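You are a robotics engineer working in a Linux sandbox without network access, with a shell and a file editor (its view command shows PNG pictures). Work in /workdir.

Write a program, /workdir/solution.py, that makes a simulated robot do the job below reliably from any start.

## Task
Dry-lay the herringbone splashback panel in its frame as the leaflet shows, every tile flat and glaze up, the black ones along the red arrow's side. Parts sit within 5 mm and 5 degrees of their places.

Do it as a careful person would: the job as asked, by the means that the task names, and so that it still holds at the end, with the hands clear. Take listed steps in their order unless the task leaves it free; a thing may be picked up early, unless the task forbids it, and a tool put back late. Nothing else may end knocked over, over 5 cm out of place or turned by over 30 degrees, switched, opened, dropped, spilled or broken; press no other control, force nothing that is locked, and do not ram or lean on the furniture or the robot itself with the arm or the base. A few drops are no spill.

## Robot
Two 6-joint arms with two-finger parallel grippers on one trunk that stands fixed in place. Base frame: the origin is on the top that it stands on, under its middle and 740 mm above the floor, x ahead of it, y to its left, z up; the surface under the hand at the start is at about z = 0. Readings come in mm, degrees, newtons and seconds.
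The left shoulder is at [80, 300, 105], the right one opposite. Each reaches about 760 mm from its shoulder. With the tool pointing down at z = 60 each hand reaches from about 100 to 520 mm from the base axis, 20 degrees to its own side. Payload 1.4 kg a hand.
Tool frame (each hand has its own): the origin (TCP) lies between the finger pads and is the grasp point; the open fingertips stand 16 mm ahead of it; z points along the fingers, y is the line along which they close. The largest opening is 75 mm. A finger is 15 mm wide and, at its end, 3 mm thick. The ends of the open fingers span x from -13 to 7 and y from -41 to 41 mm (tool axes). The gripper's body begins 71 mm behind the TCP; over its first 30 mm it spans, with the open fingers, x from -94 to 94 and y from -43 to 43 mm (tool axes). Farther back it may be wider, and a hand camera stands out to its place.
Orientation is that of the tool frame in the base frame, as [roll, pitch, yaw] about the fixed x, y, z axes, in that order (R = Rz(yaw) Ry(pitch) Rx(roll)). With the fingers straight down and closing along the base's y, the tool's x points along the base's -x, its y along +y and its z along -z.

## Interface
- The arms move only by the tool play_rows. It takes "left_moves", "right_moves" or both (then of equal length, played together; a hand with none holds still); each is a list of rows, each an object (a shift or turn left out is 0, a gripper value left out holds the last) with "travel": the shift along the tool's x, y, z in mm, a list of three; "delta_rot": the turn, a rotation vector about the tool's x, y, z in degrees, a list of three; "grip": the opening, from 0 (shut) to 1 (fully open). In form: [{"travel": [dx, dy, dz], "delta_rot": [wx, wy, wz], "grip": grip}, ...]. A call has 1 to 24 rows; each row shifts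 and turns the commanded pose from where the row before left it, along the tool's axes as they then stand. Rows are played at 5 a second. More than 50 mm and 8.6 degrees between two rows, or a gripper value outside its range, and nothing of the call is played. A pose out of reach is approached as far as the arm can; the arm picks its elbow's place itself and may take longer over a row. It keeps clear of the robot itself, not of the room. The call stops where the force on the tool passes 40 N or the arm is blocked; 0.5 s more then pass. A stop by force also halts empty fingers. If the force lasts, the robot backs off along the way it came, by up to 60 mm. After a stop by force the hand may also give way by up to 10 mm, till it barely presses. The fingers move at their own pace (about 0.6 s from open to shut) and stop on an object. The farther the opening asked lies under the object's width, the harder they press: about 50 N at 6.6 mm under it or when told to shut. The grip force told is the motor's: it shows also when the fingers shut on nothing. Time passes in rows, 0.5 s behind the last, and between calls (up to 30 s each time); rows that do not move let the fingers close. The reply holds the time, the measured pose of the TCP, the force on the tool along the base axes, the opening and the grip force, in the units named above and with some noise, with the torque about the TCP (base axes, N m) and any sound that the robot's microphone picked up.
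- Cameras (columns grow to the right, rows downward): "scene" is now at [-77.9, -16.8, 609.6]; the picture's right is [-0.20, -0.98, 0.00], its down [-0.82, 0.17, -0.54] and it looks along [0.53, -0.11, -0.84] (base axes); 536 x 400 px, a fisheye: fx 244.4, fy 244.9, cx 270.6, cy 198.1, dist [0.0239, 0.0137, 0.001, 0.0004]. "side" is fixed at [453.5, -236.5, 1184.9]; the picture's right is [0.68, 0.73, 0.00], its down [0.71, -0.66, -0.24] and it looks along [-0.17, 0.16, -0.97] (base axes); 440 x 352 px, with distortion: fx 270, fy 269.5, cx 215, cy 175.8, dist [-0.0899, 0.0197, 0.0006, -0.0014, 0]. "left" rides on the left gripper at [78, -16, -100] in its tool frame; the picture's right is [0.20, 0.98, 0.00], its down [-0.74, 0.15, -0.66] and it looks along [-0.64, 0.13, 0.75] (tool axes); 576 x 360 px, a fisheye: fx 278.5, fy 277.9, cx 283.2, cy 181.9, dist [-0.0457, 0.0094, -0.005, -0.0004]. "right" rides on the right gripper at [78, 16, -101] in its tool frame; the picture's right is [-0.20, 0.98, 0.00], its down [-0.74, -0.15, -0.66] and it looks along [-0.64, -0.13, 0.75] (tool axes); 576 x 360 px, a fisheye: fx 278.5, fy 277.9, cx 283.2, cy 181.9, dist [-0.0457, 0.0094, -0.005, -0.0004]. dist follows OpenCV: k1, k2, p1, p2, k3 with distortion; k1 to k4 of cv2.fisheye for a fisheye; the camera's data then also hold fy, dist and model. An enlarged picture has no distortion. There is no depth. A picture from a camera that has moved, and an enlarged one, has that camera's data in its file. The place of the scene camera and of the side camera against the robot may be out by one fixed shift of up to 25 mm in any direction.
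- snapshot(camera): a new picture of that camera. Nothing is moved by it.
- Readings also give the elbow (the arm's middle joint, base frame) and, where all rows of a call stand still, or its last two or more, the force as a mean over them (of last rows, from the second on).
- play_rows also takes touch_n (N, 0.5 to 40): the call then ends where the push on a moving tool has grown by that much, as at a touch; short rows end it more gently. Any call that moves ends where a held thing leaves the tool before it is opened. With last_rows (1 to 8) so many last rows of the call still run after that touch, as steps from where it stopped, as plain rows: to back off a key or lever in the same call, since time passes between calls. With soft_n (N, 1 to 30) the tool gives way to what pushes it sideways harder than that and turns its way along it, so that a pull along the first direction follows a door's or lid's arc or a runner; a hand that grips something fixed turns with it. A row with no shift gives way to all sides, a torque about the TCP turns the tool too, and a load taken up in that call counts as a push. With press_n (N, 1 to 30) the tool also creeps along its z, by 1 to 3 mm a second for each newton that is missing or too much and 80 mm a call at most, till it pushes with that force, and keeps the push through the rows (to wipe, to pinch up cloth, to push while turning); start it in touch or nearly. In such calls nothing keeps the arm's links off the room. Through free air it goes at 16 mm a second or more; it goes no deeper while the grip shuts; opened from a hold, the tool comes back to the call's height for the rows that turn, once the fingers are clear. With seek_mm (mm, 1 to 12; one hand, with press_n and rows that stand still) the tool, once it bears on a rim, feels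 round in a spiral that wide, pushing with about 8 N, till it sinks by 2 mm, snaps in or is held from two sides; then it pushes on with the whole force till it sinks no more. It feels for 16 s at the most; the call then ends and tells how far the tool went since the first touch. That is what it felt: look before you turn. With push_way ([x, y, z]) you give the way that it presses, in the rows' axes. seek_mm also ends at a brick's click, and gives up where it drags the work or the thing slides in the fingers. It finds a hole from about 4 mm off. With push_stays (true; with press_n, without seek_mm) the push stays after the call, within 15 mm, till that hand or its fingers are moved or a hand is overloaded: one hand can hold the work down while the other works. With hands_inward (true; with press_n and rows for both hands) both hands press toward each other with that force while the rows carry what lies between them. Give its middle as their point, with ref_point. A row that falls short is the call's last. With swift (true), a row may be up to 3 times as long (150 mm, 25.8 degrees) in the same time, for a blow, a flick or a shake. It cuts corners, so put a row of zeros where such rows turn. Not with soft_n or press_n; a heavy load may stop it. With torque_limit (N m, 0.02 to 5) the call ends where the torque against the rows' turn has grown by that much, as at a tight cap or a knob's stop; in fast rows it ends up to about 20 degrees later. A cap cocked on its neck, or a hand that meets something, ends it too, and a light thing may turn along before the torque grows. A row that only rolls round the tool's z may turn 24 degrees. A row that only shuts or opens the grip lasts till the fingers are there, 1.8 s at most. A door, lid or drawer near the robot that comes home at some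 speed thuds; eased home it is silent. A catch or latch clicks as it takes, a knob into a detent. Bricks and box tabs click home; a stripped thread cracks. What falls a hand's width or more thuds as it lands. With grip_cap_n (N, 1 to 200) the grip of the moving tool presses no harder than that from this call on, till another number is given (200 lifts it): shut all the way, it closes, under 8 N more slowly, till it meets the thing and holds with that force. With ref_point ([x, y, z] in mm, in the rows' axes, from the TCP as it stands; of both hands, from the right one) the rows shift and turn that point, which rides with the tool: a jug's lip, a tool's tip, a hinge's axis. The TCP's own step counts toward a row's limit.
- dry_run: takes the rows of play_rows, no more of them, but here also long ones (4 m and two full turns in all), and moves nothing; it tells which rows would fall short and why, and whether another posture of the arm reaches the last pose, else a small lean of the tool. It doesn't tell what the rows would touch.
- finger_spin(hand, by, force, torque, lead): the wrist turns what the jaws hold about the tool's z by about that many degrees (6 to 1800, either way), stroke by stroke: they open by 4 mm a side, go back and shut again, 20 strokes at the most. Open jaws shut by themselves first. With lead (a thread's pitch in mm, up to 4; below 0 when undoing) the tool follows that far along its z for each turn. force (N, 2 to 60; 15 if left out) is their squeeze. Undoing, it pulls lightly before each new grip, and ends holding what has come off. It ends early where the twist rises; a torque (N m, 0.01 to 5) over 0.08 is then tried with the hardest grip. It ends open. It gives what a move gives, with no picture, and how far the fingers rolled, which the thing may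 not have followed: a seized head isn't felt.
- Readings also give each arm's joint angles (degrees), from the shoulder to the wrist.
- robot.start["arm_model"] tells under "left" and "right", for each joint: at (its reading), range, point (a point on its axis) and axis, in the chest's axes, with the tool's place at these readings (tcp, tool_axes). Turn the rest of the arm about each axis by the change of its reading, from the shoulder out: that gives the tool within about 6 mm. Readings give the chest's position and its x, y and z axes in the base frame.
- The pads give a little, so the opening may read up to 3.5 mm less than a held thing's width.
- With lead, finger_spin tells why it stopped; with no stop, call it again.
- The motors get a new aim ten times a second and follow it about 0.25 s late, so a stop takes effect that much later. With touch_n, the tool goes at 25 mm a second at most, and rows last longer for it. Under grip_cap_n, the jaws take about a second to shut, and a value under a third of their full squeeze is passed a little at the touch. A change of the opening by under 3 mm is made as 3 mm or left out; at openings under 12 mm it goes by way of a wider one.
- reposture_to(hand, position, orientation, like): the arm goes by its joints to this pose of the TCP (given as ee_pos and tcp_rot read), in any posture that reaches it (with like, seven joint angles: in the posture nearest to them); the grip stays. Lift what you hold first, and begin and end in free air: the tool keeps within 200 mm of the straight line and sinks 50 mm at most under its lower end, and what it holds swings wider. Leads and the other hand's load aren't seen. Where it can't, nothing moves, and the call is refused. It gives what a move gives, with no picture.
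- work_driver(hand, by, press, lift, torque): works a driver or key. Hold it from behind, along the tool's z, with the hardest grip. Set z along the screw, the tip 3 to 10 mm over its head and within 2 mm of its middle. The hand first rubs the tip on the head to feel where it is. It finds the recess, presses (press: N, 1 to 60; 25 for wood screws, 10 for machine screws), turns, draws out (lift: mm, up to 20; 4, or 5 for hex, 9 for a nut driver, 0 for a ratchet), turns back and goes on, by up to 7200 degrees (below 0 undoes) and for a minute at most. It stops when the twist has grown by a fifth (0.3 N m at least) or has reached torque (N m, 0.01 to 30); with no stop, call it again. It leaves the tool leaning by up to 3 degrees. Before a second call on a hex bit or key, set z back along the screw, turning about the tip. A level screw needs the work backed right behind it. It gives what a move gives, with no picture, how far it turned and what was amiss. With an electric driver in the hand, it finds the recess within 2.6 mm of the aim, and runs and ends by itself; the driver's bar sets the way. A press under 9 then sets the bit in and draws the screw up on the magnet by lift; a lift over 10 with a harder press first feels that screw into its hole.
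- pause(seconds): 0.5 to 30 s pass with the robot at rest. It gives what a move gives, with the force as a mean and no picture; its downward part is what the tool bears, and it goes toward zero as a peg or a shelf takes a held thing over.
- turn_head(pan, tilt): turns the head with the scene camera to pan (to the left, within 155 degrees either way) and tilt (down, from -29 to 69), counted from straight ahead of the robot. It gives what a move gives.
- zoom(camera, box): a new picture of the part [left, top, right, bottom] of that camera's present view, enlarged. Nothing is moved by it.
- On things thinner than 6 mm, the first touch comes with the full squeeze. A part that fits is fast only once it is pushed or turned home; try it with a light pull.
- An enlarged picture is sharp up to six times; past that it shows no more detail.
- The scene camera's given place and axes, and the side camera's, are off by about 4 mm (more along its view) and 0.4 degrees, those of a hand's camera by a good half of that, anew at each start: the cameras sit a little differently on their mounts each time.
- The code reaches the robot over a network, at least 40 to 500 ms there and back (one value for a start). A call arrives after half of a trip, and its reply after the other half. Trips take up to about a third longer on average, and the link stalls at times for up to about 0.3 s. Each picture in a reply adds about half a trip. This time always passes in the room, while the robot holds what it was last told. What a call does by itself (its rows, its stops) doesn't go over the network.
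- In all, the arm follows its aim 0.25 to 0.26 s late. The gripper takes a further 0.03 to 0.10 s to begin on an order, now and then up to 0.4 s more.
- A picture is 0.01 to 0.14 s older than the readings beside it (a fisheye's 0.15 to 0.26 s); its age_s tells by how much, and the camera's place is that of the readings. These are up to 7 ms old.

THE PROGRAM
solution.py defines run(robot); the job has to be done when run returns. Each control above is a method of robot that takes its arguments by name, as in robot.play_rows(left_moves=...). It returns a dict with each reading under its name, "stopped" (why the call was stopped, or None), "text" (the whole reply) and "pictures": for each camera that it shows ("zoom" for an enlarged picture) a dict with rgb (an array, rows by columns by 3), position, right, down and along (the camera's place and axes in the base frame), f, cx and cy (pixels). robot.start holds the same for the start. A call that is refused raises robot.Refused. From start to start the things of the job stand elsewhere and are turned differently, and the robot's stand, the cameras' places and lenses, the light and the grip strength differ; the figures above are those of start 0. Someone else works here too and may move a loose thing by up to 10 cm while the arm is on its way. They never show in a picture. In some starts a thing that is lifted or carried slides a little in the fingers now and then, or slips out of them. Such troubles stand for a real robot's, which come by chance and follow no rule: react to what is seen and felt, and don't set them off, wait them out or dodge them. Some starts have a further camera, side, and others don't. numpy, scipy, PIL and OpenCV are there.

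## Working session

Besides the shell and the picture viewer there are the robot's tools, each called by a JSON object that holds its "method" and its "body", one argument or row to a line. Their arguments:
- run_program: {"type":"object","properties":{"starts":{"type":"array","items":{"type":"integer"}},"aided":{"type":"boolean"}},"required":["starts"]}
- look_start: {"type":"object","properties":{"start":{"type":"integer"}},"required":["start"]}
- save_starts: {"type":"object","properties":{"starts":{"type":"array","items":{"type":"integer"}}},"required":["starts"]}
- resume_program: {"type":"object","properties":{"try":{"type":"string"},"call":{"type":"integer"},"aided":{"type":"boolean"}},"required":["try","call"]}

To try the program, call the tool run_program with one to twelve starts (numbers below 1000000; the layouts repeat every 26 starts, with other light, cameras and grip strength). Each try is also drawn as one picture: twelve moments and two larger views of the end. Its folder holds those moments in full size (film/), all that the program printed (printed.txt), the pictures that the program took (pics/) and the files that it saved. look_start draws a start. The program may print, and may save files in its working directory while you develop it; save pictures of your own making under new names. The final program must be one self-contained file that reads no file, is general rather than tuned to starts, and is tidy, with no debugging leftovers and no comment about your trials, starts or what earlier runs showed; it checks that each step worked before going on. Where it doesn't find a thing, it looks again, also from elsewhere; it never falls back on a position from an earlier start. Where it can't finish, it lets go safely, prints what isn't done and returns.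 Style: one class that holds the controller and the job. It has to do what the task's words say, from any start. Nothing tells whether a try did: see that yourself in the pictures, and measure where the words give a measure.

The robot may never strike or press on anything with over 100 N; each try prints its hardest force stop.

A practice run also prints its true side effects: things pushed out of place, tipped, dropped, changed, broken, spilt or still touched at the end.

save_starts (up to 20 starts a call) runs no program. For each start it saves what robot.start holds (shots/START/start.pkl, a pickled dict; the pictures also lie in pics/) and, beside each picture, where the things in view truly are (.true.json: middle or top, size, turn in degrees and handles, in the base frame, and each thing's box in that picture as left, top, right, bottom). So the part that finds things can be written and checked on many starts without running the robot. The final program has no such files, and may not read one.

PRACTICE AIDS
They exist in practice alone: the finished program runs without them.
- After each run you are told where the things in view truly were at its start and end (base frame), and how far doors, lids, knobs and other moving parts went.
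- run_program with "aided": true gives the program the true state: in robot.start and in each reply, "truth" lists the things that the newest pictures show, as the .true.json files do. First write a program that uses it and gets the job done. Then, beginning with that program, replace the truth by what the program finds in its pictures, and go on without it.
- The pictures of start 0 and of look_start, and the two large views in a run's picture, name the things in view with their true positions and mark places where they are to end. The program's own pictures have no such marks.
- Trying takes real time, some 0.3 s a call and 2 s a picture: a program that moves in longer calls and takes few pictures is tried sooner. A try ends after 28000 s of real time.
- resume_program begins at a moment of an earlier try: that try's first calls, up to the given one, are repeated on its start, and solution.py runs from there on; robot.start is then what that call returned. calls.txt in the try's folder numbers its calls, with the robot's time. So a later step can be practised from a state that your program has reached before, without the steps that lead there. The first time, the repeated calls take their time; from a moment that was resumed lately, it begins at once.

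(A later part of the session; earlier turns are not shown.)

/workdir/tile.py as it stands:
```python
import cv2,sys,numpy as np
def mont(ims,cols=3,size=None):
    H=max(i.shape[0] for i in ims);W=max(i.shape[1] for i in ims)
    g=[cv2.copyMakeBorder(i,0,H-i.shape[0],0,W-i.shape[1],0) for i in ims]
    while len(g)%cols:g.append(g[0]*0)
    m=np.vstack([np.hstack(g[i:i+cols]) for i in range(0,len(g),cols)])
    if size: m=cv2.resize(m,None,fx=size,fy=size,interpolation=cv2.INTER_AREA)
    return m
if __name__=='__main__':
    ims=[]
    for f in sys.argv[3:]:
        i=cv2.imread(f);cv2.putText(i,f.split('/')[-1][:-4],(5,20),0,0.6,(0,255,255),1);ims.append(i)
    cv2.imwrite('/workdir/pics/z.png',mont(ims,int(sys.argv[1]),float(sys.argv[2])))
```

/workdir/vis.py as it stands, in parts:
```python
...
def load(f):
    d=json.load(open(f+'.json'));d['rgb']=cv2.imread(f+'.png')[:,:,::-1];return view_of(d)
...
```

{"method": "run_program", "body": {
  "starts": [18],
  "aided": true
}}

```text
start 18: the program ran to its end; ended at 81 s after 68 calls; force stops 0; side effects: none; picture: runs/011_start18/film.png
truly, at the start (base frame, mm): black pencil tile middle [519.0, -15.0, 8.0], turned -88.0 degrees; black pencil tile middle [464.0, -520.0, 8.0], turned 9.0 degrees; black pencil tile middle [406.0, 297.0, 8.0], turned -34.0 degrees; square blue tile middle [604.0, -365.0, 6.0], turned -91.0 degrees; white tile middle [417.0, -379.0, 6.0], turned 0.0 degrees; white tile middle [190.0, -275.0, 6.0], turned -45.0 degrees; square blue tile middle [494.0, -168.0, 6.0], turned -110.0 degrees; green tile middle [359.0, 493.0, 6.0], turned -131.0 degrees; green tile middle [341.0, 182.0, 6.0], turned 91.0 degrees; green tile middle [172.0, 437.0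, 6.0], turned -94.0 degrees; green tile middle [260.0, 315.0, 6.0], turned 109.0 degrees; white tile middle [307.0, -508.0, 6.0], turned 52.0 degrees; white tile middle [158.0, -421.0, 6.0], turned 21.0 degrees; white tile middle [117.0, -65.0, 6.0], turned 125.0 degrees; square blue tile middle [545.0, 305.0, 6.0], turned -159.0 degrees; square blue tile middle [507.0, 136.0, 6.0], turned -92.0 degrees
truly, at the end (base frame, mm): black pencil tile middle [519.0, -15.0, 8.0], turned -88.0 degrees; black pencil tile middle [464.0, -520.0, 8.0], turned 9.0 degrees; black pencil tile middle [406.0, 297.0, 8.0], turned -34.0 degrees; square blue tile middle [604.0, -365.0, 6.0], turned -91.0 degrees; white tile middle [417.0, -381.0, 6.0], turned 1.0 degrees; white tile middle [190.0, -275.0, 6.0], turned -45.0 degrees; square blue tile middle [494.0, -168.0, 6.0], turned -110.0 degrees; green tile middle [359.0, 493.0, 6.0], turned -131.0 degrees; green tile middle [341.0, 182.0, 6.0], turned 91.0 degrees; green tile middle [172.0, 437.0, 6.0], turned -94.0 degrees; green tile middle [260.0, 315.0, 6.0], turned 109.0 degrees; white tile middle [307.0, -508.0, 6.0], turned 52.0 degrees; white tile middle [158.0, -421.0, 6.0], turned 21.0 degrees; white tile middle [117.0, -65.0, 6.0], turned 125.0 degrees; square blue tile middle [545.0, 305.0, 6.0], turned -159.0 degrees; square blue tile middle [507.0, 136.0, 6.0], turned -92.0 degrees
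[330 -60 100] None [330.2, -59.1, 98.6] [-7.5, -6.2, -3.2] 75.1 0.2 []
[330 -60 100] None [329.6, -59.8, 98.5] [1.5, 1.7, 0.0] 75.1 0.2 []
[290 -60  60] None [288.7, -58.8, 59.8] [3.4, 4.0, 0.7] 75.1 0.1 []
[290. -60.  60.] None [288.9, -58.9, 59.7] [0.4, 0.9, 0.3] 75.1 0.0 ['left_mean force', 'right_mean force']
[290. -60.  60.] None [288.4, -59.1, 58.6] [1.0, 1.7, 0.5] 52.9 0.0 ['left_mean force', 'right_mean force']
[290. -60.  60.] None [288.6, -59.5, 58.5] [-0.6, 0.3, -0.6] 23.0 0.1 ['left_mean force', 'right_mean force']
[290. -60.  60.] None [288.4, -59.5, 58.6] [-0.7, -0.4, 0.2] 0.0 40.5 ['left_mean force', 'right_mean force']
[ 300 -200   60] None [301.3, -202.1, 59.9] [1.0, 0.4, 0.1] 67.8 0.1 []
[ 412 -379   60] None [411.3, -380.2, 61.8] [-1.2, 0.8, -1.6] 67.8 0.0 []
[ 412 -379   36] None [411.5, -379.8, 38.1] [0.2, -0.1, 1.8] 67.8 0.1 []
[ 412 -379   26] None [411.5, -379.8, 28.9] [0.0, 0.7, 1.1] 67.8 0.1 []
[ 412. -379.   26.] None [411.8, -378.4, 28.1] [0.7, -0.2, 1.5] 0.0 40.6 ['left_mean force', 'right_mean force']
[ 412 -379   60] None [411.8, -378.3, 57.6] [1.5, -1.1, -0.2] 0.0 41.0 []
[ 330 -100   60] None [331.9, -98.8, 58.6] [0.2, 0.8, 0.6] 0.0 40.5 []
[ 330 -100   37] None [329.8, -98.5, 38.2] [-3.5, -2.4, 0.7] 0.0 40.6 []
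[ 330. -100.   37.] None [330.8, -99.7, 36.8] [0.6, 0.9, -0.1] 55.9 0.0 ['left_mean force', 'right_mean force']
[ 330 -100   70] None [329.3, -101.6, 68.7] [-6.5, -2.8, -2.0] 55.9 0.0 []
[ 400 -100   70] None [398.9, -102.7, 71.9] [-8.2, -3.8, -2.6] 0.0 40.6 []
[ 400 -100   31] None [400.7, -100.2, 32.2] [2.6, 2.3, 0.9] 0.0 40.9 []
[ 425 -100   31] None [423.7, -99.4, 31.9] [-8.4, -3.7, -1.3] 0.0 40.3 []
[ 430 -100   31] None [428.2, -99.4, 32.3] [-3.7, -1.3, -0.4] 0.0 40.8 []
[ 435 -100   31] None [428.8, -99.5, 32.7] [-4.0, -1.2, -0.4] 0.0 40.7 []
[ 440 -100   31] None [429.7, -99.5, 32.9] [-5.8, -1.5, -1.0] 0.0 41.0 []
[ 445 -100   31] None [430.2, -99.6, 33.0] [-8.8, -1.2, -0.9] 0.0 40.4 []
[ 420 -100   31] None [419.4, -99.3, 29.1] [3.8, 1.8, 0.1] 0.0 40.7 []
[ 420 -100   70] None [417.8, -100.3, 67.0] [-1.2, -0.5, -2.9] 0.0 40.5 []
```

```bash
cd /workdir; python3 - <<'E'
import pickle,cv2
from tile import mont
L=pickle.load(open('runs/011_start18/data.pkl','rb'))
print([l[0] for l in L])
def im(i):
    a=L[i][2]['rgb'][:,:,::-1].copy();cv2.putText(a,f'{i} {L[i][0]}',(5,25),0,0.8,(0,255,255),2);return a
cv2.imwrite('pics/z.png',mont([im(i) for i in (0,1,2,3,4,5,6,10,11,13,14,19)],4,0.75))
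E
```

```text
['scene', 'left', 'scene', 'left', 'grip', 'tips', 'grip', 'tips', 'grip', 'tips', 'grip', 'tips', 'pre', 'at', 'held', 'lifted', 'over', 'released', 'push', 'pushed', 'end']
```

View /workdir/pics/z.png

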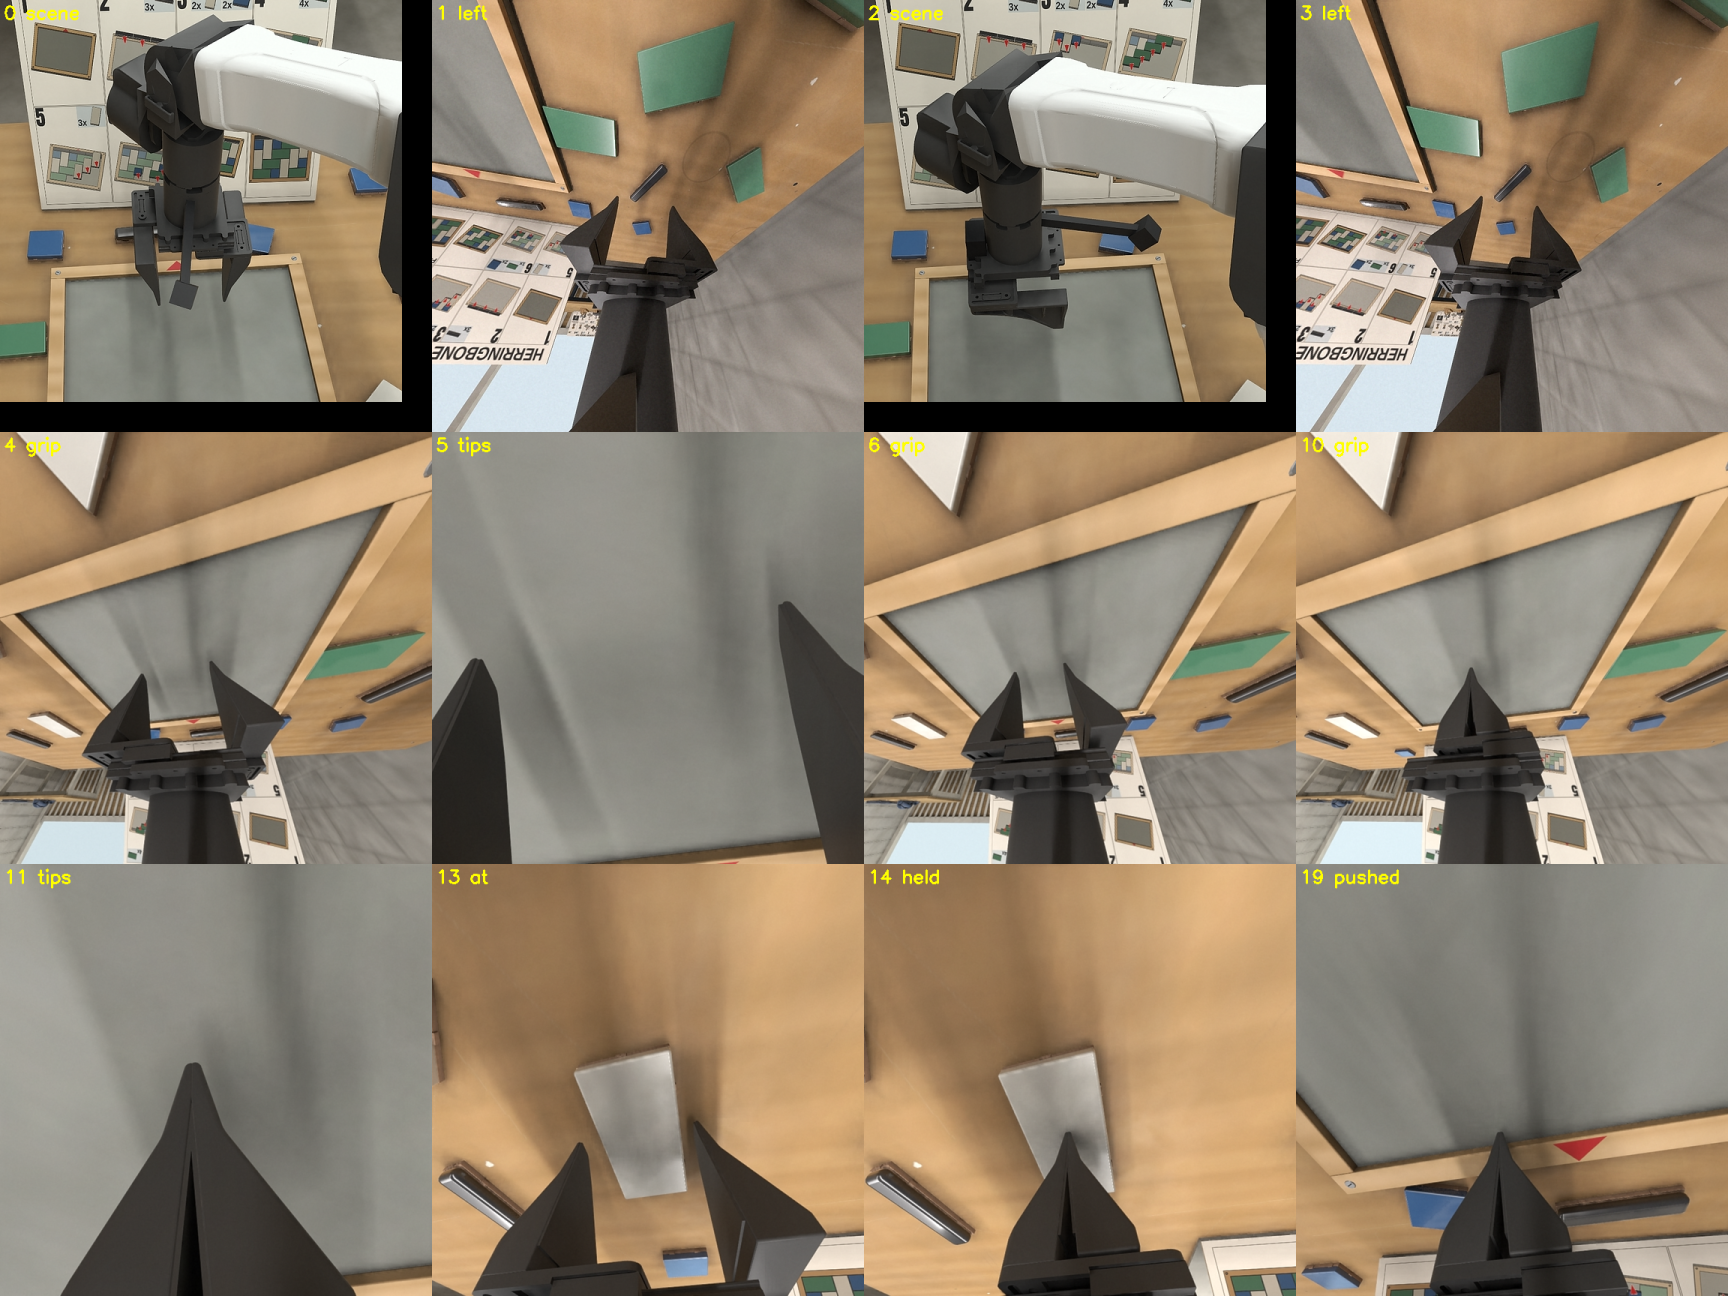

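```bash
cd /workdir && ls && cat util.py && cat vis.py
```

```text
ba.py
kin.py
m1.py
m2.py
meas.py
montage.py
pics
reach.py
runs
shots
solution.py
start0
t1.py
t2.pkl
t2.py
tile.py
util.py
vis.py
import numpy as np, cv2, time, pickle
from scipy.spatial.transform import Rotation as Rot
def pose(r,h):
    return np.array(r[h+'_ee_pos'],float), Rot.from_euler('xyz',r[h+'_tcp_rot'],degrees=True).as_matrix()
def down(yaw,lean=0):
    return Rot.from_euler('xyz',[180,0,180+yaw],degrees=True).as_matrix()@Rot.from_euler('y',lean,degrees=True).as_matrix()
def rows(p0,R0,p1,R1,step=30,**kw):
    rv=Rot.from_matrix(R0.T@R1).as_rotvec()
    n=int(max(1,np.ceil(np.linalg.norm(p1-p0)/step),np.ceil(np.degrees(np.linalg.norm(rv))/8)))
    out=[];R=R0
    for i in range(n):
        out.append(dict(travel=(R.T@(p1-p0)/n).tolist(),delta_rot=np.degrees(rv/n).tolist(),**kw))
        R=R@Rot.from_rotvec(rv/n).as_matrix()
    return out
import numpy as np, cv2, json
from scipy.spatial.transform import Rotation
np.set_printoptions(precision=2,suppress=True,linewidth=180)
def rotvec(v): return cv2.Rodrigues(np.asarray(v,float))[0]
def se3(R=None,p=(0,0,0)):
    T=np.eye(4)
    if R is not None: T[:3,:3]=R
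    T[:3,3]=p;return T
def inv(T): return se3(T[:3,:3].T,-T[:3,:3].T@T[:3,3])
def apply(T,P): return np.asarray(P,float)@T[:3,:3].T+T[:3,3]
def flat(x,y,yaw,z=0.): return se3(rotvec([0,0,np.radians(yaw)]),(x,y,z))
def step(v): return se3(rotvec(v[3:]),v[:3])
def log(T): return np.r_[T[:3,3],Rotation.from_matrix(T[:3,:3]).as_rotvec()]
def yaw_of(T): return np.degrees(np.arctan2(T[1,0],T[0,0]))
def view_of(p):
    R=np.array([p['right'],p['down'],p['along']],float).T
    u,_,vt=np.linalg.svd(R)
    return dict(rgb=np.asarray(p['rgb'],np.float32),f=p['f'],fy=p.get('fy',p['f']),cx=p['cx'],cy=p['cy'],dist=p.get('dist'),T=se3(u@vt,p['position']))
def load(f):
    d=json.load(open(f+'.json'));d['rgb']=cv2.imread(f+'.png')[:,:,::-1];return view_of(d)
def pix(v,c):
    if v['dist'] is None:
        z=np.maximum(c[...,2],1e-3);x,y=c[...,0]/z,c[...,1]/z
    else:
        r=np.hypot(c[...,0],c[...,1])+1e-9;th=np.arctan2(r,c[...,2]);k=v['dist']
        s=th*(1+k[0]*th**2+k[1]*th**4+k[2]*th**6+k[3]*th**8)/r;x,y=c[...,0]*s,c[...,1]*s
    return np.stack([v['f']*x+v['cx'],v['fy']*y+v['cy']],-1)
# glaze caps: half length, half width, top, cap bottom, edge radius
CAP={'white':[50.5,24.5,12,8,1.2],'green':[50.5,24.5,12,8,1.2],'blue':[24.5,24.5,12,8,1.2],'black':[50.5,9.5,16,7,5.]}
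FR=dict(hx=115.5,hy=157.,board=8.,top=14.,w=20.,r=0.5)
def signal(name,rgb):
    L=np.log(np.maximum(rgb,0)+12);r,g,b=L[...,0],L[...,1],L[...,2]
    if name=='green': return 1.5*(g-np.maximum(r,b))
    if name=='blue': return b-np.maximum(r,g)
    if name=='white': return L.min(-1)
    if name=='black': return -0.6*L.max(-1)
    if name=='wood': return r-b
    if name=='batten': return 2*r
SIDES=[(np.array(n,float),np.array(t,float)) for n,t in (((1,0,0),(0,1,0)),((0,1,0),(1,0,0)),((-1,0,0),(0,1,0)),((0,-1,0),(1,0,0)))]
def rim(n,t,h,half,top,bottom,r,eye,gap):
    """silhouette points of a cap edge whose outward normal is n"""
    dn,du=eye@n-h,eye[2]-top
    near=dn>0
    if near: o,z=h,bottom
    else:
        d=np.hypot(dn,du);o,z=h-r+r*du/d,top-r-r*dn/d
    k=max(2,int(2*half/gap));s=np.linspace(-half,half,k)
    return n*o+s[:,None]*t+[0,0,z],near
def outline(kind,eye,gap=3.):
    out=[]
    for i,(n,t) in enumerate(SIDES):
        if kind=='frame':
            h,half=(FR['hx'],FR['hy']) if i%2==0 else (FR['hy'],FR['hx'])
            P,near=rim(-n,t,-h,half-4,FR['top'],FR['top'],FR['r'],eye,gap)
            out.append((P,t,-n,'batten',('in',i,near)))
            P,near=rim(n,t,h+FR['w'],half+FR['w']-4,FR['top'],FR['board'],FR['r'],eye,gap)
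            out.append((P,t,n,'wood' if near else 'batten',('out',i,near)))
        else:
            a,b,top,bot,r=CAP[kind]
            h,half=(a,b) if i%2==0 else (b,a)
            P,near=rim(n,t,h,half-r-1.5,top,bot,r,eye,gap*(0.5 if half<12 else 1))
            out.append((P,t,n,kind,(kind,i,near)))
    return out
def edges(v,kind,Tcb,reach,gap=3.):
    """Tcb body in camera. returns dict of arrays"""
    eye=inv(Tcb)[:3,3];res=[]
    H,W=v['rgb'].shape[:2]
    for P,t,n,sig,tag in outline(kind,eye,gap):
        c=apply(Tcb,P);u=pix(v,c);tt=pix(v,apply(Tcb,P+t))-u
        scale=v['f']/np.maximum(c[:,2],1)
        tt/=np.linalg.norm(tt,axis=1,keepdims=True)+1e-9;nn=np.c_[-tt[:,1],tt[:,0]]
        nn*=np.sign(((pix(v,apply(Tcb,P+n))-u)*nn).sum(1))[:,None]
        ok=(c[:,2]>20)&(u>3).all(1)&(u[:,0]<W-4)&(u[:,1]<H-4)
        if not ok.any(): continue
        P,u,tt,nn,scale=P[ok],u[ok],tt[ok],nn[ok],scale[ok]
        rp=max(2.5,reach*np.median(scale));ds=max(0.5,rp/24);m=int(rp/ds)+5
        s=np.arange(-m,m+1)*ds
        prof=0
        for a in (-2,-1,0,1,2):
            q=(u+a*tt)[:,None]+s[None,:,None]*nn[:,None]
            prof=prof+cv2.remap(v['rgb'],q[...,0].astype('f4'),q[...,1].astype('f4'),cv2.INTER_LINEAR,borderMode=cv2.BORDER_REPLICATE)/5
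        g=signal(sig,prof)
        if sig=='black': g=cv2.morphologyEx(g,cv2.MORPH_CLOSE,np.ones((1,int(1.6*np.median(scale)/ds)|1),np.uint8))
        d=np.zeros_like(g);d[:,3:-3]=(g[:,:-6]+g[:,1:-5]-g[:,5:-1]-g[:,6:])/2
        sc=d*np.exp(-0.5*(s/rp)**2)*(np.abs(s)<=rp)
        i=np.clip(sc.argmax(1),5,len(s)-6);k=np.arange(len(i));con=d[k,i]
        w=prof[k[:,None],i[:,None]+np.arange(-4,5)]
        dc=w[:,0]-w[:,-1];al=np.clip(((w-w[:,-1:])*dc[:,None]).sum(-1)/((dc*dc).sum(-1)[:,None]+1e-3),0,1)
        off=s[i]+(al.sum(1)-4.5)*ds
        good=(con>0.10)&(np.abs(s[i])<rp-ds)
        res.append(dict(P=P,n=nn,u=u+off[:,None]*nn,good=good,con=con,scale=scale,tag=[tag]*len(P)))
    if not res: return None
    return {k:(np.concatenate([r[k] for r in res]) if k!='tag' else sum((r[k] for r in res),[])) for k in res[0]}
def jac(v,Tcb,e):
    """residual px and jacobian wrt right perturbation of the body"""
    c=apply(Tcb,e['P']);u=pix(v,c);r=((u-e['u'])*e['n']).sum(1)
    n=e['n'];g=np.c_[n[:,0],n[:,1],-(n[:,0]*c[:,0]+n[:,1]*c[:,1])/c[:,2]]*(v['f']/c[:,2:3])
    g=g@Tcb[:3,:3]
    return r,np.c_[g,np.cross(e['P'],g)]
def fit1(v,kind,Tcb,reaches=(8,5,3,2,1.2,1.2),sig=(20,20,20,.2,.2,.2)):
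    T0=Tcb.copy();W=np.diag(1/np.array(sig)**2)
    for reach in reaches:
        e=edges(v,kind,Tcb,reach)
        for _ in range(4):
            r,J=jac(v,Tcb,e);s=np.maximum(0.4,reach*e['scale']/4)
            w=e['good']/(s*s+r*r)
            Tcb=Tcb@step(-np.linalg.solve((J.T*w)@J+W,(J.T*w)@r+W@log(inv(T0)@Tcb)))
    e['r']=jac(v,Tcb,e)[0]
    return Tcb,e
def draw(v,es,k=1):
    im=cv2.resize(v['rgb'][:,:,::-1].astype('u1'),None,fx=k,fy=k,interpolation=cv2.INTER_CUBIC)
    for e in es:
        for u,g,r,n in zip(e['u'],e['good'],e['r'],e['n']):
            m=u+r*n
            cv2.circle(im,tuple(int(x) for x in ((m+.5)*k-.5)*16),16,(0,255,0) if g and abs(r)<0.8 else (0,0,255) if g else (255,0,255),-1,cv2.LINE_AA,4)
    return im
def report(e):
    s=''
    for t in sorted(set(e['tag'])):
        m=np.array([x==t for x in e['tag']]);g=m&e['good']
        if g.sum()>2: rr=-e['r'][g]/e['scale'][g];s+=f"{t[0]}{t[1]}{'N' if t[2] else 'F'}:{np.median(rr):+.2f}~{np.median(abs(rr-np.median(rr))):.2f}({g.sum()}/{m.sum()}) "
    return s
```

```bash
cd /workdir && cat kin.py reach.py tile.py && cat solution.py && cat ba.py
```

```text
import numpy as np,pickle
from scipy.spatial.transform import Rotation as Rot
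np.set_printoptions(precision=2,suppress=True,linewidth=160)
def rot(ax,a):
    return Rot.from_rotvec(np.array(ax)/np.linalg.norm(ax)*np.radians(a)).as_matrix()
def zero_model(m):
    # bring model to q=0
    R=np.eye(3);t=np.zeros(3);out=[]
    for i in (0,1,3,4,5,6):
        p=R@np.array(m['point'][i])+t;a=R@np.array(m['axis'][i])
        out.append((p,a))
        Ri=rot(a,-m['at'][i]); R,t=Ri@R,Ri@(t-p)+p
    return out,R@np.array(m['tcp'])+t,R@np.array(m['tool_axes']).T
if __name__=='__main__':
  for s in (0,5,6):
    d=pickle.load(open(f'shots/{s}/start.pkl','rb'))
    for h in('left','right'):
        o,t,R=zero_model(d['arm_model'][h])
        print(s,h,d['arm_model'][h]['range'])
        for p,a in o: print('  ',p,a)
        print('  ',t,R.tolist().__repr__()[:0],R.round(3).tolist())
import numpy as np,pickle,json,glob,cv2
from util import down
np.set_printoptions(precision=1,suppress=True,linewidth=200)
LO=np.array([-148,-88,2,-88,2,-118.]);HI=np.array([173,118,175,88,178,118.])
def ik(side,p,R):
    # side +1 left
    W=p+R@np.array([-44,0,-166.3])-np.array([60,300*side,105.])
    az=np.arctan2(W[1],W[0]);c,s=np.cos(az),np.sin(az)
    Rl=np.array([[c,s,0],[-s,c,0],[0,0,1]])@R
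    a=Rl[:,2];th=np.arctan2(a[0],a[2])%(2*np.pi)
    r=np.hypot(W[0],W[1])-20-74*np.sin(th);z=W[2]-74*np.cos(th)
    d=np.hypot(r,z);L1,L2=264,np.hypot(245,60)
    if d>L1+L2-3:return None
    e=np.arccos((d*d-L1*L1-L2*L2)/(2*L1*L2))
    q2=np.arctan2(r,z)-np.arctan2(L2*np.sin(e),L1+L2*np.cos(e));q3=e+np.arctan2(60,245)
    b=np.array([np.cos(th),0,-np.sin(th)])
    q5=np.pi/2+side*np.arcsin(a[1])*-1
    q6=np.arctan2(b@Rl[:,1],b@Rl[:,0])*side*-1
    q=np.degrees([-side*az,q2,q3,th-q2-q3,q5,q6])
    return q
def ok(q,m=2): return q is not None and (q>LO+m).all() and (q<HI-m).all()
def truth(s):
    T={}
    for f in glob.glob(f'shots/{s}/pics/*.true.json'):
        for t in json.load(open(f))['things']: T[(t['name'],tuple(t['centre']))]=t
    return list(T.values())
if __name__=='__main__':
  from util import pose
  d=pickle.load(open('shots/5/start.pkl','rb'))
  for h,s in (('left',1),('right',-1)): print(ik(s,*pose(d,h)),d[h+'_joint angles'])
  print(ik(-1,np.array([415.,-379.7,28.6]),down(90)))
  for s in range(26):
    out=[]
    for t in truth(s):
        best=(99,)
        for side in (1,-1):
            for k in range(0,360,90 if 'blue' in t['name'] else 180):
                for lean in sorted(range(-60,65,5),key=abs):
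                    if ok(ik(side,np.array([*t['centre'][:2],24]),down(t['yaw']+k,lean))):
                        best=min(best,(abs(lean),lean,side));break
        r=min(np.hypot(t['centre'][0]-60,t['centre'][1]-300*sd) for sd in (1,-1))
        if best[0]>0 or r<170: out.append(f"{t['name'][:8]}@{t['centre'][:2]} r{r:.0f} lean{best[1:]}")
    print(s,out)
import cv2,sys,numpy as np
def mont(ims,cols=3,size=None):
    H=max(i.shape[0] for i in ims);W=max(i.shape[1] for i in ims)
    g=[cv2.copyMakeBorder(i,0,H-i.shape[0],0,W-i.shape[1],0) for i in ims]
    while len(g)%cols:g.append(g[0]*0)
    m=np.vstack([np.hstack(g[i:i+cols]) for i in range(0,len(g),cols)])
    if size: m=cv2.resize(m,None,fx=size,fy=size,interpolation=cv2.INTER_AREA)
    return m
if __name__=='__main__':
    ims=[]
    for f in sys.argv[3:]:
        i=cv2.imread(f);cv2.putText(i,f.split('/')[-1][:-4],(5,20),0,0.6,(0,255,255),1);ims.append(i)
    cv2.imwrite('/workdir/pics/z.png',mont(ims,int(sys.argv[1]),float(sys.argv[2])))
import numpy as np, cv2, time, pickle
from scipy.spatial.transform import Rotation as Rot
def pose(r,h):
    return np.array(r[h+'_ee_pos'],float), Rot.from_euler('xyz',r[h+'_tcp_rot'],degrees=True).as_matrix()
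def down(yaw,lean=0):
    return Rot.from_euler('xyz',[180,0,180+yaw],degrees=True).as_matrix()@Rot.from_euler('y',lean,degrees=True).as_matrix()
def rows(p0,R0,p1,R1,step=30,**kw):
    rv=Rot.from_matrix(R0.T@R1).as_rotvec()
    n=int(max(1,np.ceil(np.linalg.norm(p1-p0)/step),np.ceil(np.degrees(np.linalg.norm(rv))/8)))
    out=[];R=R0
    for i in range(n):
        out.append(dict(travel=(R.T@(p1-p0)/n).tolist(),delta_rot=np.degrees(rv/n).tolist(),**kw))
        R=R@Rot.from_rotvec(rv/n).as_matrix()
    return out
np.set_printoptions(precision=2,suppress=True,linewidth=180)
def proj(p,P):
    R=np.array([p['right'],p['down'],p['along']]).T;c=(np.array(P,float)-p['position'])@R
    r=np.hypot(c[...,0],c[...,1])+1e-9
    th=np.arctan2(r,c[...,2]);k=p['dist'];td=th*(1+k[0]*th**2+k[1]*th**4+k[2]*th**6+k[3]*th**8)
    return np.stack([p['f']*td*c[...,0]/r+p['cx'],p['fy']*td*c[...,1]/r+p['cy']],-1)
def run(robot):
    r=robot.start
    S={'p':pose(r,'right')[0],'R':pose(r,'right')[1]};log=[]
    def go(p1,R1,step=30,kw={},**k):
        rr=rows(S['p'],S['R'],np.array(p1,float),R1,step,**k)
        for i in range(0,len(rr),24): r=robot.play_rows(right_moves=rr[i:i+24],**kw)
        S['p'],S['R']=np.array(p1,float),R1
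        print(np.array(p1),r['stopped'],r['right_ee_pos'],r['right_force'],r['right_width'],r['right_grasp_force'],[k for k in r if k not in robot.start and 'allow' not in k]);return r
    def shot(tag,box=(110,0,466,230),cam='right'):
        r=robot.pause(seconds=0.5);r.pop('truth',None)
        z=robot.zoom(camera=cam,box=list(box));log.append((tag,r,z['pictures']['zoom']))
    for yaw in (0,90):
        go([330,-60,100],down(yaw))
        u=proj(robot.start['pictures']['scene'],[330,-60,190])
        shot('scene',[u[0]-75,u[1]-75,u[0]+75,u[1]+75],'scene')
        shot('left',[0,0,300,300],'left')
    go([290,-60,60],down(0))
    for g in (1,0.7,0.3,0):
        go(S['p'],S['R'],grip=g);shot('grip',[60,0,516,340]);shot('tips',[190,70,390,230])
    # white tile at 417,-379 yaw 0
    go([300,-200,60],down(0),grip=0.9);go([412,-379,60],down(0));go([412,-379,36],down(0));shot('pre')
    go([412,-379,26],down(0),3);shot('at')
    go(S['p'],S['R'],grip=0);shot('held')
    go([412,-379,60],down(0),10);shot('lifted')
    go([330,-100,60],down(0));shot('over')
    go([330,-100,37],down(0),3);go(S['p'],S['R'],grip=0.75);shot('released')
    go([330,-100,70],down(0),10);go([400,-100,70],down(0),grip=0);go([400,-100,31],down(0),5);shot('push')
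    for x in (425,430,435,440,445): go([x,-100,31],down(0),3)
    shot('pushed');go([420,-100,31],down(0),3);go([420,-100,70],down(0),10);shot('end')
    pickle.dump(log,open('data.pkl','wb'))
from vis import *
import vis,pickle,sys
from reach import truth
from scipy.optimize import least_squares
from scipy.sparse import lil_matrix
F=flat(322.5,-52,0.2)
tr=truth(18)
kind=lambda n:[k for k in CAP if k in n][0]
L=pickle.load(open('runs/009_start18/data.pkl','rb'));O=pickle.load(open('t2.pkl','rb'))
bodies=[('frame',np.array([322.5,-52,0.2]))]+[(kind(t['name']),np.array([*t['centre'][:2],t['yaw']])) for t in tr]
views=[]
for i in range(1,21):
    if i in(8,):continue
    v=view_of(L[i][3]['pictures']['zoom']);views.append([v,O[i][-1]@inv(F)])
cor=step(np.r_[10.46,-1.21,-14.81,np.radians([0.14,0.13,0.12])]);v=load('runs/006_start18/pics/001_zoom');Tc=inv(v['T'])@flat(313,-51,0.2)@cor@inv(F)
sc=[load(f'runs/006_start18/pics/00{i}_zoom') for i in range(1,6)]+[load(f'runs/005_start18/pics/00{i}_zoom') for i in range(1,7)]
groups=[[v] for v,_ in views]+[sc];cams=[T for _,T in views]+[Tc]
names=['hx','hy','w','top','board','r','ca','cb','cbot','cr','pa','pb','pbot','pr','wbot']
g0=np.array([115.5,157,20,14,8,.5,50.5,24.5,8,1.2,50.5,9.5,7,5,8]);gs=np.array([5,5,5,5,5,1,3,3,3,1,3,3,3,3,3])
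def setg(g):
    FR.update(zip(names[:6],g[:6]));CAP['green']=[g[6],g[7],12,g[8],g[9]];CAP['white']=[g[6],g[7],12,g[14],g[9]];CAP['blue']=[g[7],g[7],12,g[8],g[9]];CAP['black']=[g[10],g[11],16,g[12],g[13]]
def point(k,tag,s,eye):
    i=tag[1];n,t=SIDES[i]
    if k=='frame':
        h=FR['hx'] if i%2==0 else FR['hy']
        P,_=rim(-n,t,-h,1,FR['top'],FR['top'],FR['r'],eye,9) if tag[0]=='in' else rim(n,t,h+FR['w'],1,FR['top'],FR['board'],FR['r'],eye,9)
    else:
        a,b,top,bot,r=CAP[k];P,_=rim(n,t,a if i%2==0 else b,1,top,bot,r,eye,9)
    return P.mean(0)+s[:,None]*t
g=g0.copy();bp=np.array([b for _,b in bodies])
for reach in (4,2.5,1.5,1.2):
    setg(g);obs=[]
    for ci,grp in enumerate(groups):
      for v in grp:
        for bi,(k,_) in enumerate(bodies):
            T=cams[ci]@flat(*bp[bi])
            if k!='frame' and v['f']/np.linalg.norm(T[:3,3])<0.9: continue
            e=edges(v,k,T,reach,5.)
            if e is None: continue
            for t in set(e['tag']):
                m=np.array([x==t for x in e['tag']])&e['good']&(e['scale']>0.8)
                if m.sum()>=3: obs.append((ci,v,bi,t,e['P'][m]@SIDES[t[1]][1],e['u'][m],e['n'][m]))
    nc=len(cams);nb=len(bodies)
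    def res(x,split=False):
        setg(x[:15]);B=x[15:15+3*nb].reshape(-1,3);C=[T@step(x[15+3*nb+6*i:][:6]*[1,1,1,.005,.005,.005]) for i,T in enumerate(cams)];FB=[flat(*b) for b in B]
        r=[]
        for ci,v,bi,t,s,u,n in obs:
            T=C[ci]@FB[bi];r.append(((pix(v,apply(T,point(bodies[bi][0],t,s,inv(T)[:3,3])))-u)*n).sum(1))
        if split: return r
        r=np.concatenate(r);r=np.sign(r)*np.sqrt(np.log1p((r/0.3)**2))*0.3
        return np.r_[r,(x[:15]-g0)/gs,((B-np.array([b for _,b in bodies]))/0.3)[1:].ravel()]
    x=np.r_[g,bp.ravel(),np.zeros(6*nc)]
    for it in range(5):
        r0=res(x);J=np.array([(res(x+1e-3*np.eye(len(x))[j])-r0)/1e-3 for j in range(len(x))]).T
        x=x-np.linalg.solve(J.T@J+1e-3*np.eye(len(x)),J.T@r0)*1.3
    g=x[:15];bp=x[15:15+3*nb].reshape(-1,3);cams=[T@step(x[15+3*nb+6*i:][:6]*[1,1,1,.005,.005,.005]) for i,T in enumerate(cams)]
    print(reach,dict(zip(names,g.round(2).tolist())),bp[0],np.median(abs(r0)),flush=True)
print(np.sqrt(np.diag(np.linalg.inv(J.T@J+1e-3*np.eye(len(x))))[:15]))
x[15+3*nb:]=0;R=res(x,True);import collections;D=collections.defaultdict(list)
for o,r in zip(obs,R): D[(o[3][0],o[3][2],o[0]==nc-1)].append(-np.median(r))
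for k in sorted(D): print(k,len(D[k]),'%.2f %.2f'%(np.median(D[k]),np.median(abs(np.array(D[k])-np.median(D[k])))))
```

```bash
cd /workdir && ls runs/011_start18 runs/011_start18/pics | head -60; cat runs/011_start18/printed.txt; python3 -c "
import pickle,numpy as np,cv2
from tile import mont
L=pickle.load(open('runs/011_start18/data.pkl','rb'))
ims=[]
for i in (4,6,8,10,5,7,9,11):
    t,r,p=L[i]; im=np.array(p['rgb'])[:,:,::-1].copy(); cv2.putText(im,f'{i} {t} {r[\"right_width\"]}',(5,20),0,0.6,(0,255,255),1); ims.append(im)
cv2.imwrite('pics/z.png',mont(ims,4,0.8))
print({k:v for k,v in L[4][2].items() if k!='rgb'})
"
```

```text
runs/011_start18:
calls.txt
data.pkl
film
film.png
pics
printed.txt
solution.py

runs/011_start18/pics:
000_left.json
000_left.png
000_right.json
000_right.png
000_scene.json
000_scene.png
000_side.json
000_side.png
003_zoom.json
003_zoom.png
006_zoom.json
006_zoom.png
009_zoom.json
009_zoom.png
012_zoom.json
012_zoom.png
017_zoom.json
017_zoom.png
019_zoom.json
019_zoom.png
023_zoom.json
023_zoom.png
025_zoom.json
025_zoom.png
028_zoom.json
028_zoom.png
031_zoom.json
031_zoom.png
034_zoom.json
034_zoom.png
037_zoom.json
037_zoom.png
043_zoom.json
043_zoom.png
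046_zoom.json
046_zoom.png
050_zoom.json
050_zoom.png
053_zoom.json
053_zoom.png
057_zoom.json
057_zoom.png
062_zoom.json
062_zoom.png
068_zoom.json
068_zoom.png
076_zoom.json
076_zoom.png
081_zoom.json
081_zoom.png
[330 -60 100] None [330.2, -59.1, 98.6] [-7.5, -6.2, -3.2] 75.1 0.2 []
[330 -60 100] None [329.6, -59.8, 98.5] [1.5, 1.7, 0.0] 75.1 0.2 []
[290 -60  60] None [288.7, -58.8, 59.8] [3.4, 4.0, 0.7] 75.1 0.1 []
[290. -60.  60.] None [288.9, -58.9, 59.7] [0.4, 0.9, 0.3] 75.1 0.0 ['left_mean force', 'right_mean force']
[290. -60.  60.] None [288.4, -59.1, 58.6] [1.0, 1.7, 0.5] 52.9 0.0 ['left_mean force', 'right_mean force']
[290. -60.  60.] None [288.6, -59.5, 58.5] [-0.6, 0.3, -0.6] 23.0 0.1 ['left_mean force', 'right_mean force']
[290. -60.  60.] None [288.4, -59.5, 58.6] [-0.7, -0.4, 0.2] 0.0 40.5 ['left_mean force', 'right_mean force']
[ 300 -200   60] None [301.3, -202.1, 59.9] [1.0, 0.4, 0.1] 67.8 0.1 []
[ 412 -379   60] None [411.3, -380.2, 61.8] [-1.2, 0.8, -1.6] 67.8 0.0 []
[ 412 -379   36] None [411.5, -379.8, 38.1] [0.2, -0.1, 1.8] 67.8 0.1 []
[ 412 -379   26] None [411.5, -379.8, 28.9] [0.0, 0.7, 1.1] 67.8 0.1 []
[ 412. -379.   26.] None [411.8, -378.4, 28.1] [0.7, -0.2, 1.5] 0.0 40.6 ['left_mean force', 'right_mean force']
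[ 412 -379   60] None [411.8, -378.3, 57.6] [1.5, -1.1, -0.2] 0.0 41.0 []
[ 330 -100   60] None [331.9, -98.8, 58.6] [0.2, 0.8, 0.6] 0.0 40.5 []
[ 330 -100   37] None [329.8, -98.5, 38.2] [-3.5, -2.4, 0.7] 0.0 40.6 []
[ 330. -100.   37.] None [330.8, -99.7, 36.8] [0.6, 0.9, -0.1] 55.9 0.0 ['left_mean force', 'right_mean force']
[ 330 -100   70] None [329.3, -101.6, 68.7] [-6.5, -2.8, -2.0] 55.9 0.0 []
[ 400 -100   70] None [398.9, -102.7, 71.9] [-8.2, -3.8, -2.6] 0.0 40.6 []
[ 400 -100   31] None [400.7, -100.2, 32.2] [2.6, 2.3, 0.9] 0.0 40.9 []
[ 425 -100   31] None [423.7, -99.4, 31.9] [-8.4, -3.7, -1.3] 0.0 40.3 []
[ 430 -100   31] None [428.2, -99.4, 32.3] [-3.7, -1.3, -0.4] 0.0 40.8 []
[ 435 -100   31] None [428.8, -99.5, 32.7] [-4.0, -1.2, -0.4] 0.0 40.7 []
[ 440 -100   31] None [429.7, -99.5, 32.9] [-5.8, -1.5, -1.0] 0.0 41.0 []
[ 445 -100   31] None [430.2, -99.6, 33.0] [-8.8, -1.2, -0.9] 0.0 40.4 []
[ 420 -100   31] None [419.4, -99.3, 29.1] [3.8, 1.8, 0.1] 0.0 40.7 []
[ 420 -100   70] None [417.8, -100.3, 67.0] [-1.2, -0.5, -2.9] 0.0 40.5 []
{'position': array([210.4, -42.2, 161.2]), 'right': array([ 0.1977,  0.9802, -0.0041]), 'down': array([ 0.7412, -0.1467,  0.6551]), 'along': array([ 0.6415, -0.1326, -0.7556]), 'f': 158.8, 'cx': 235.3, 'cy': 340.4, 'age_s': 0.207}
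```

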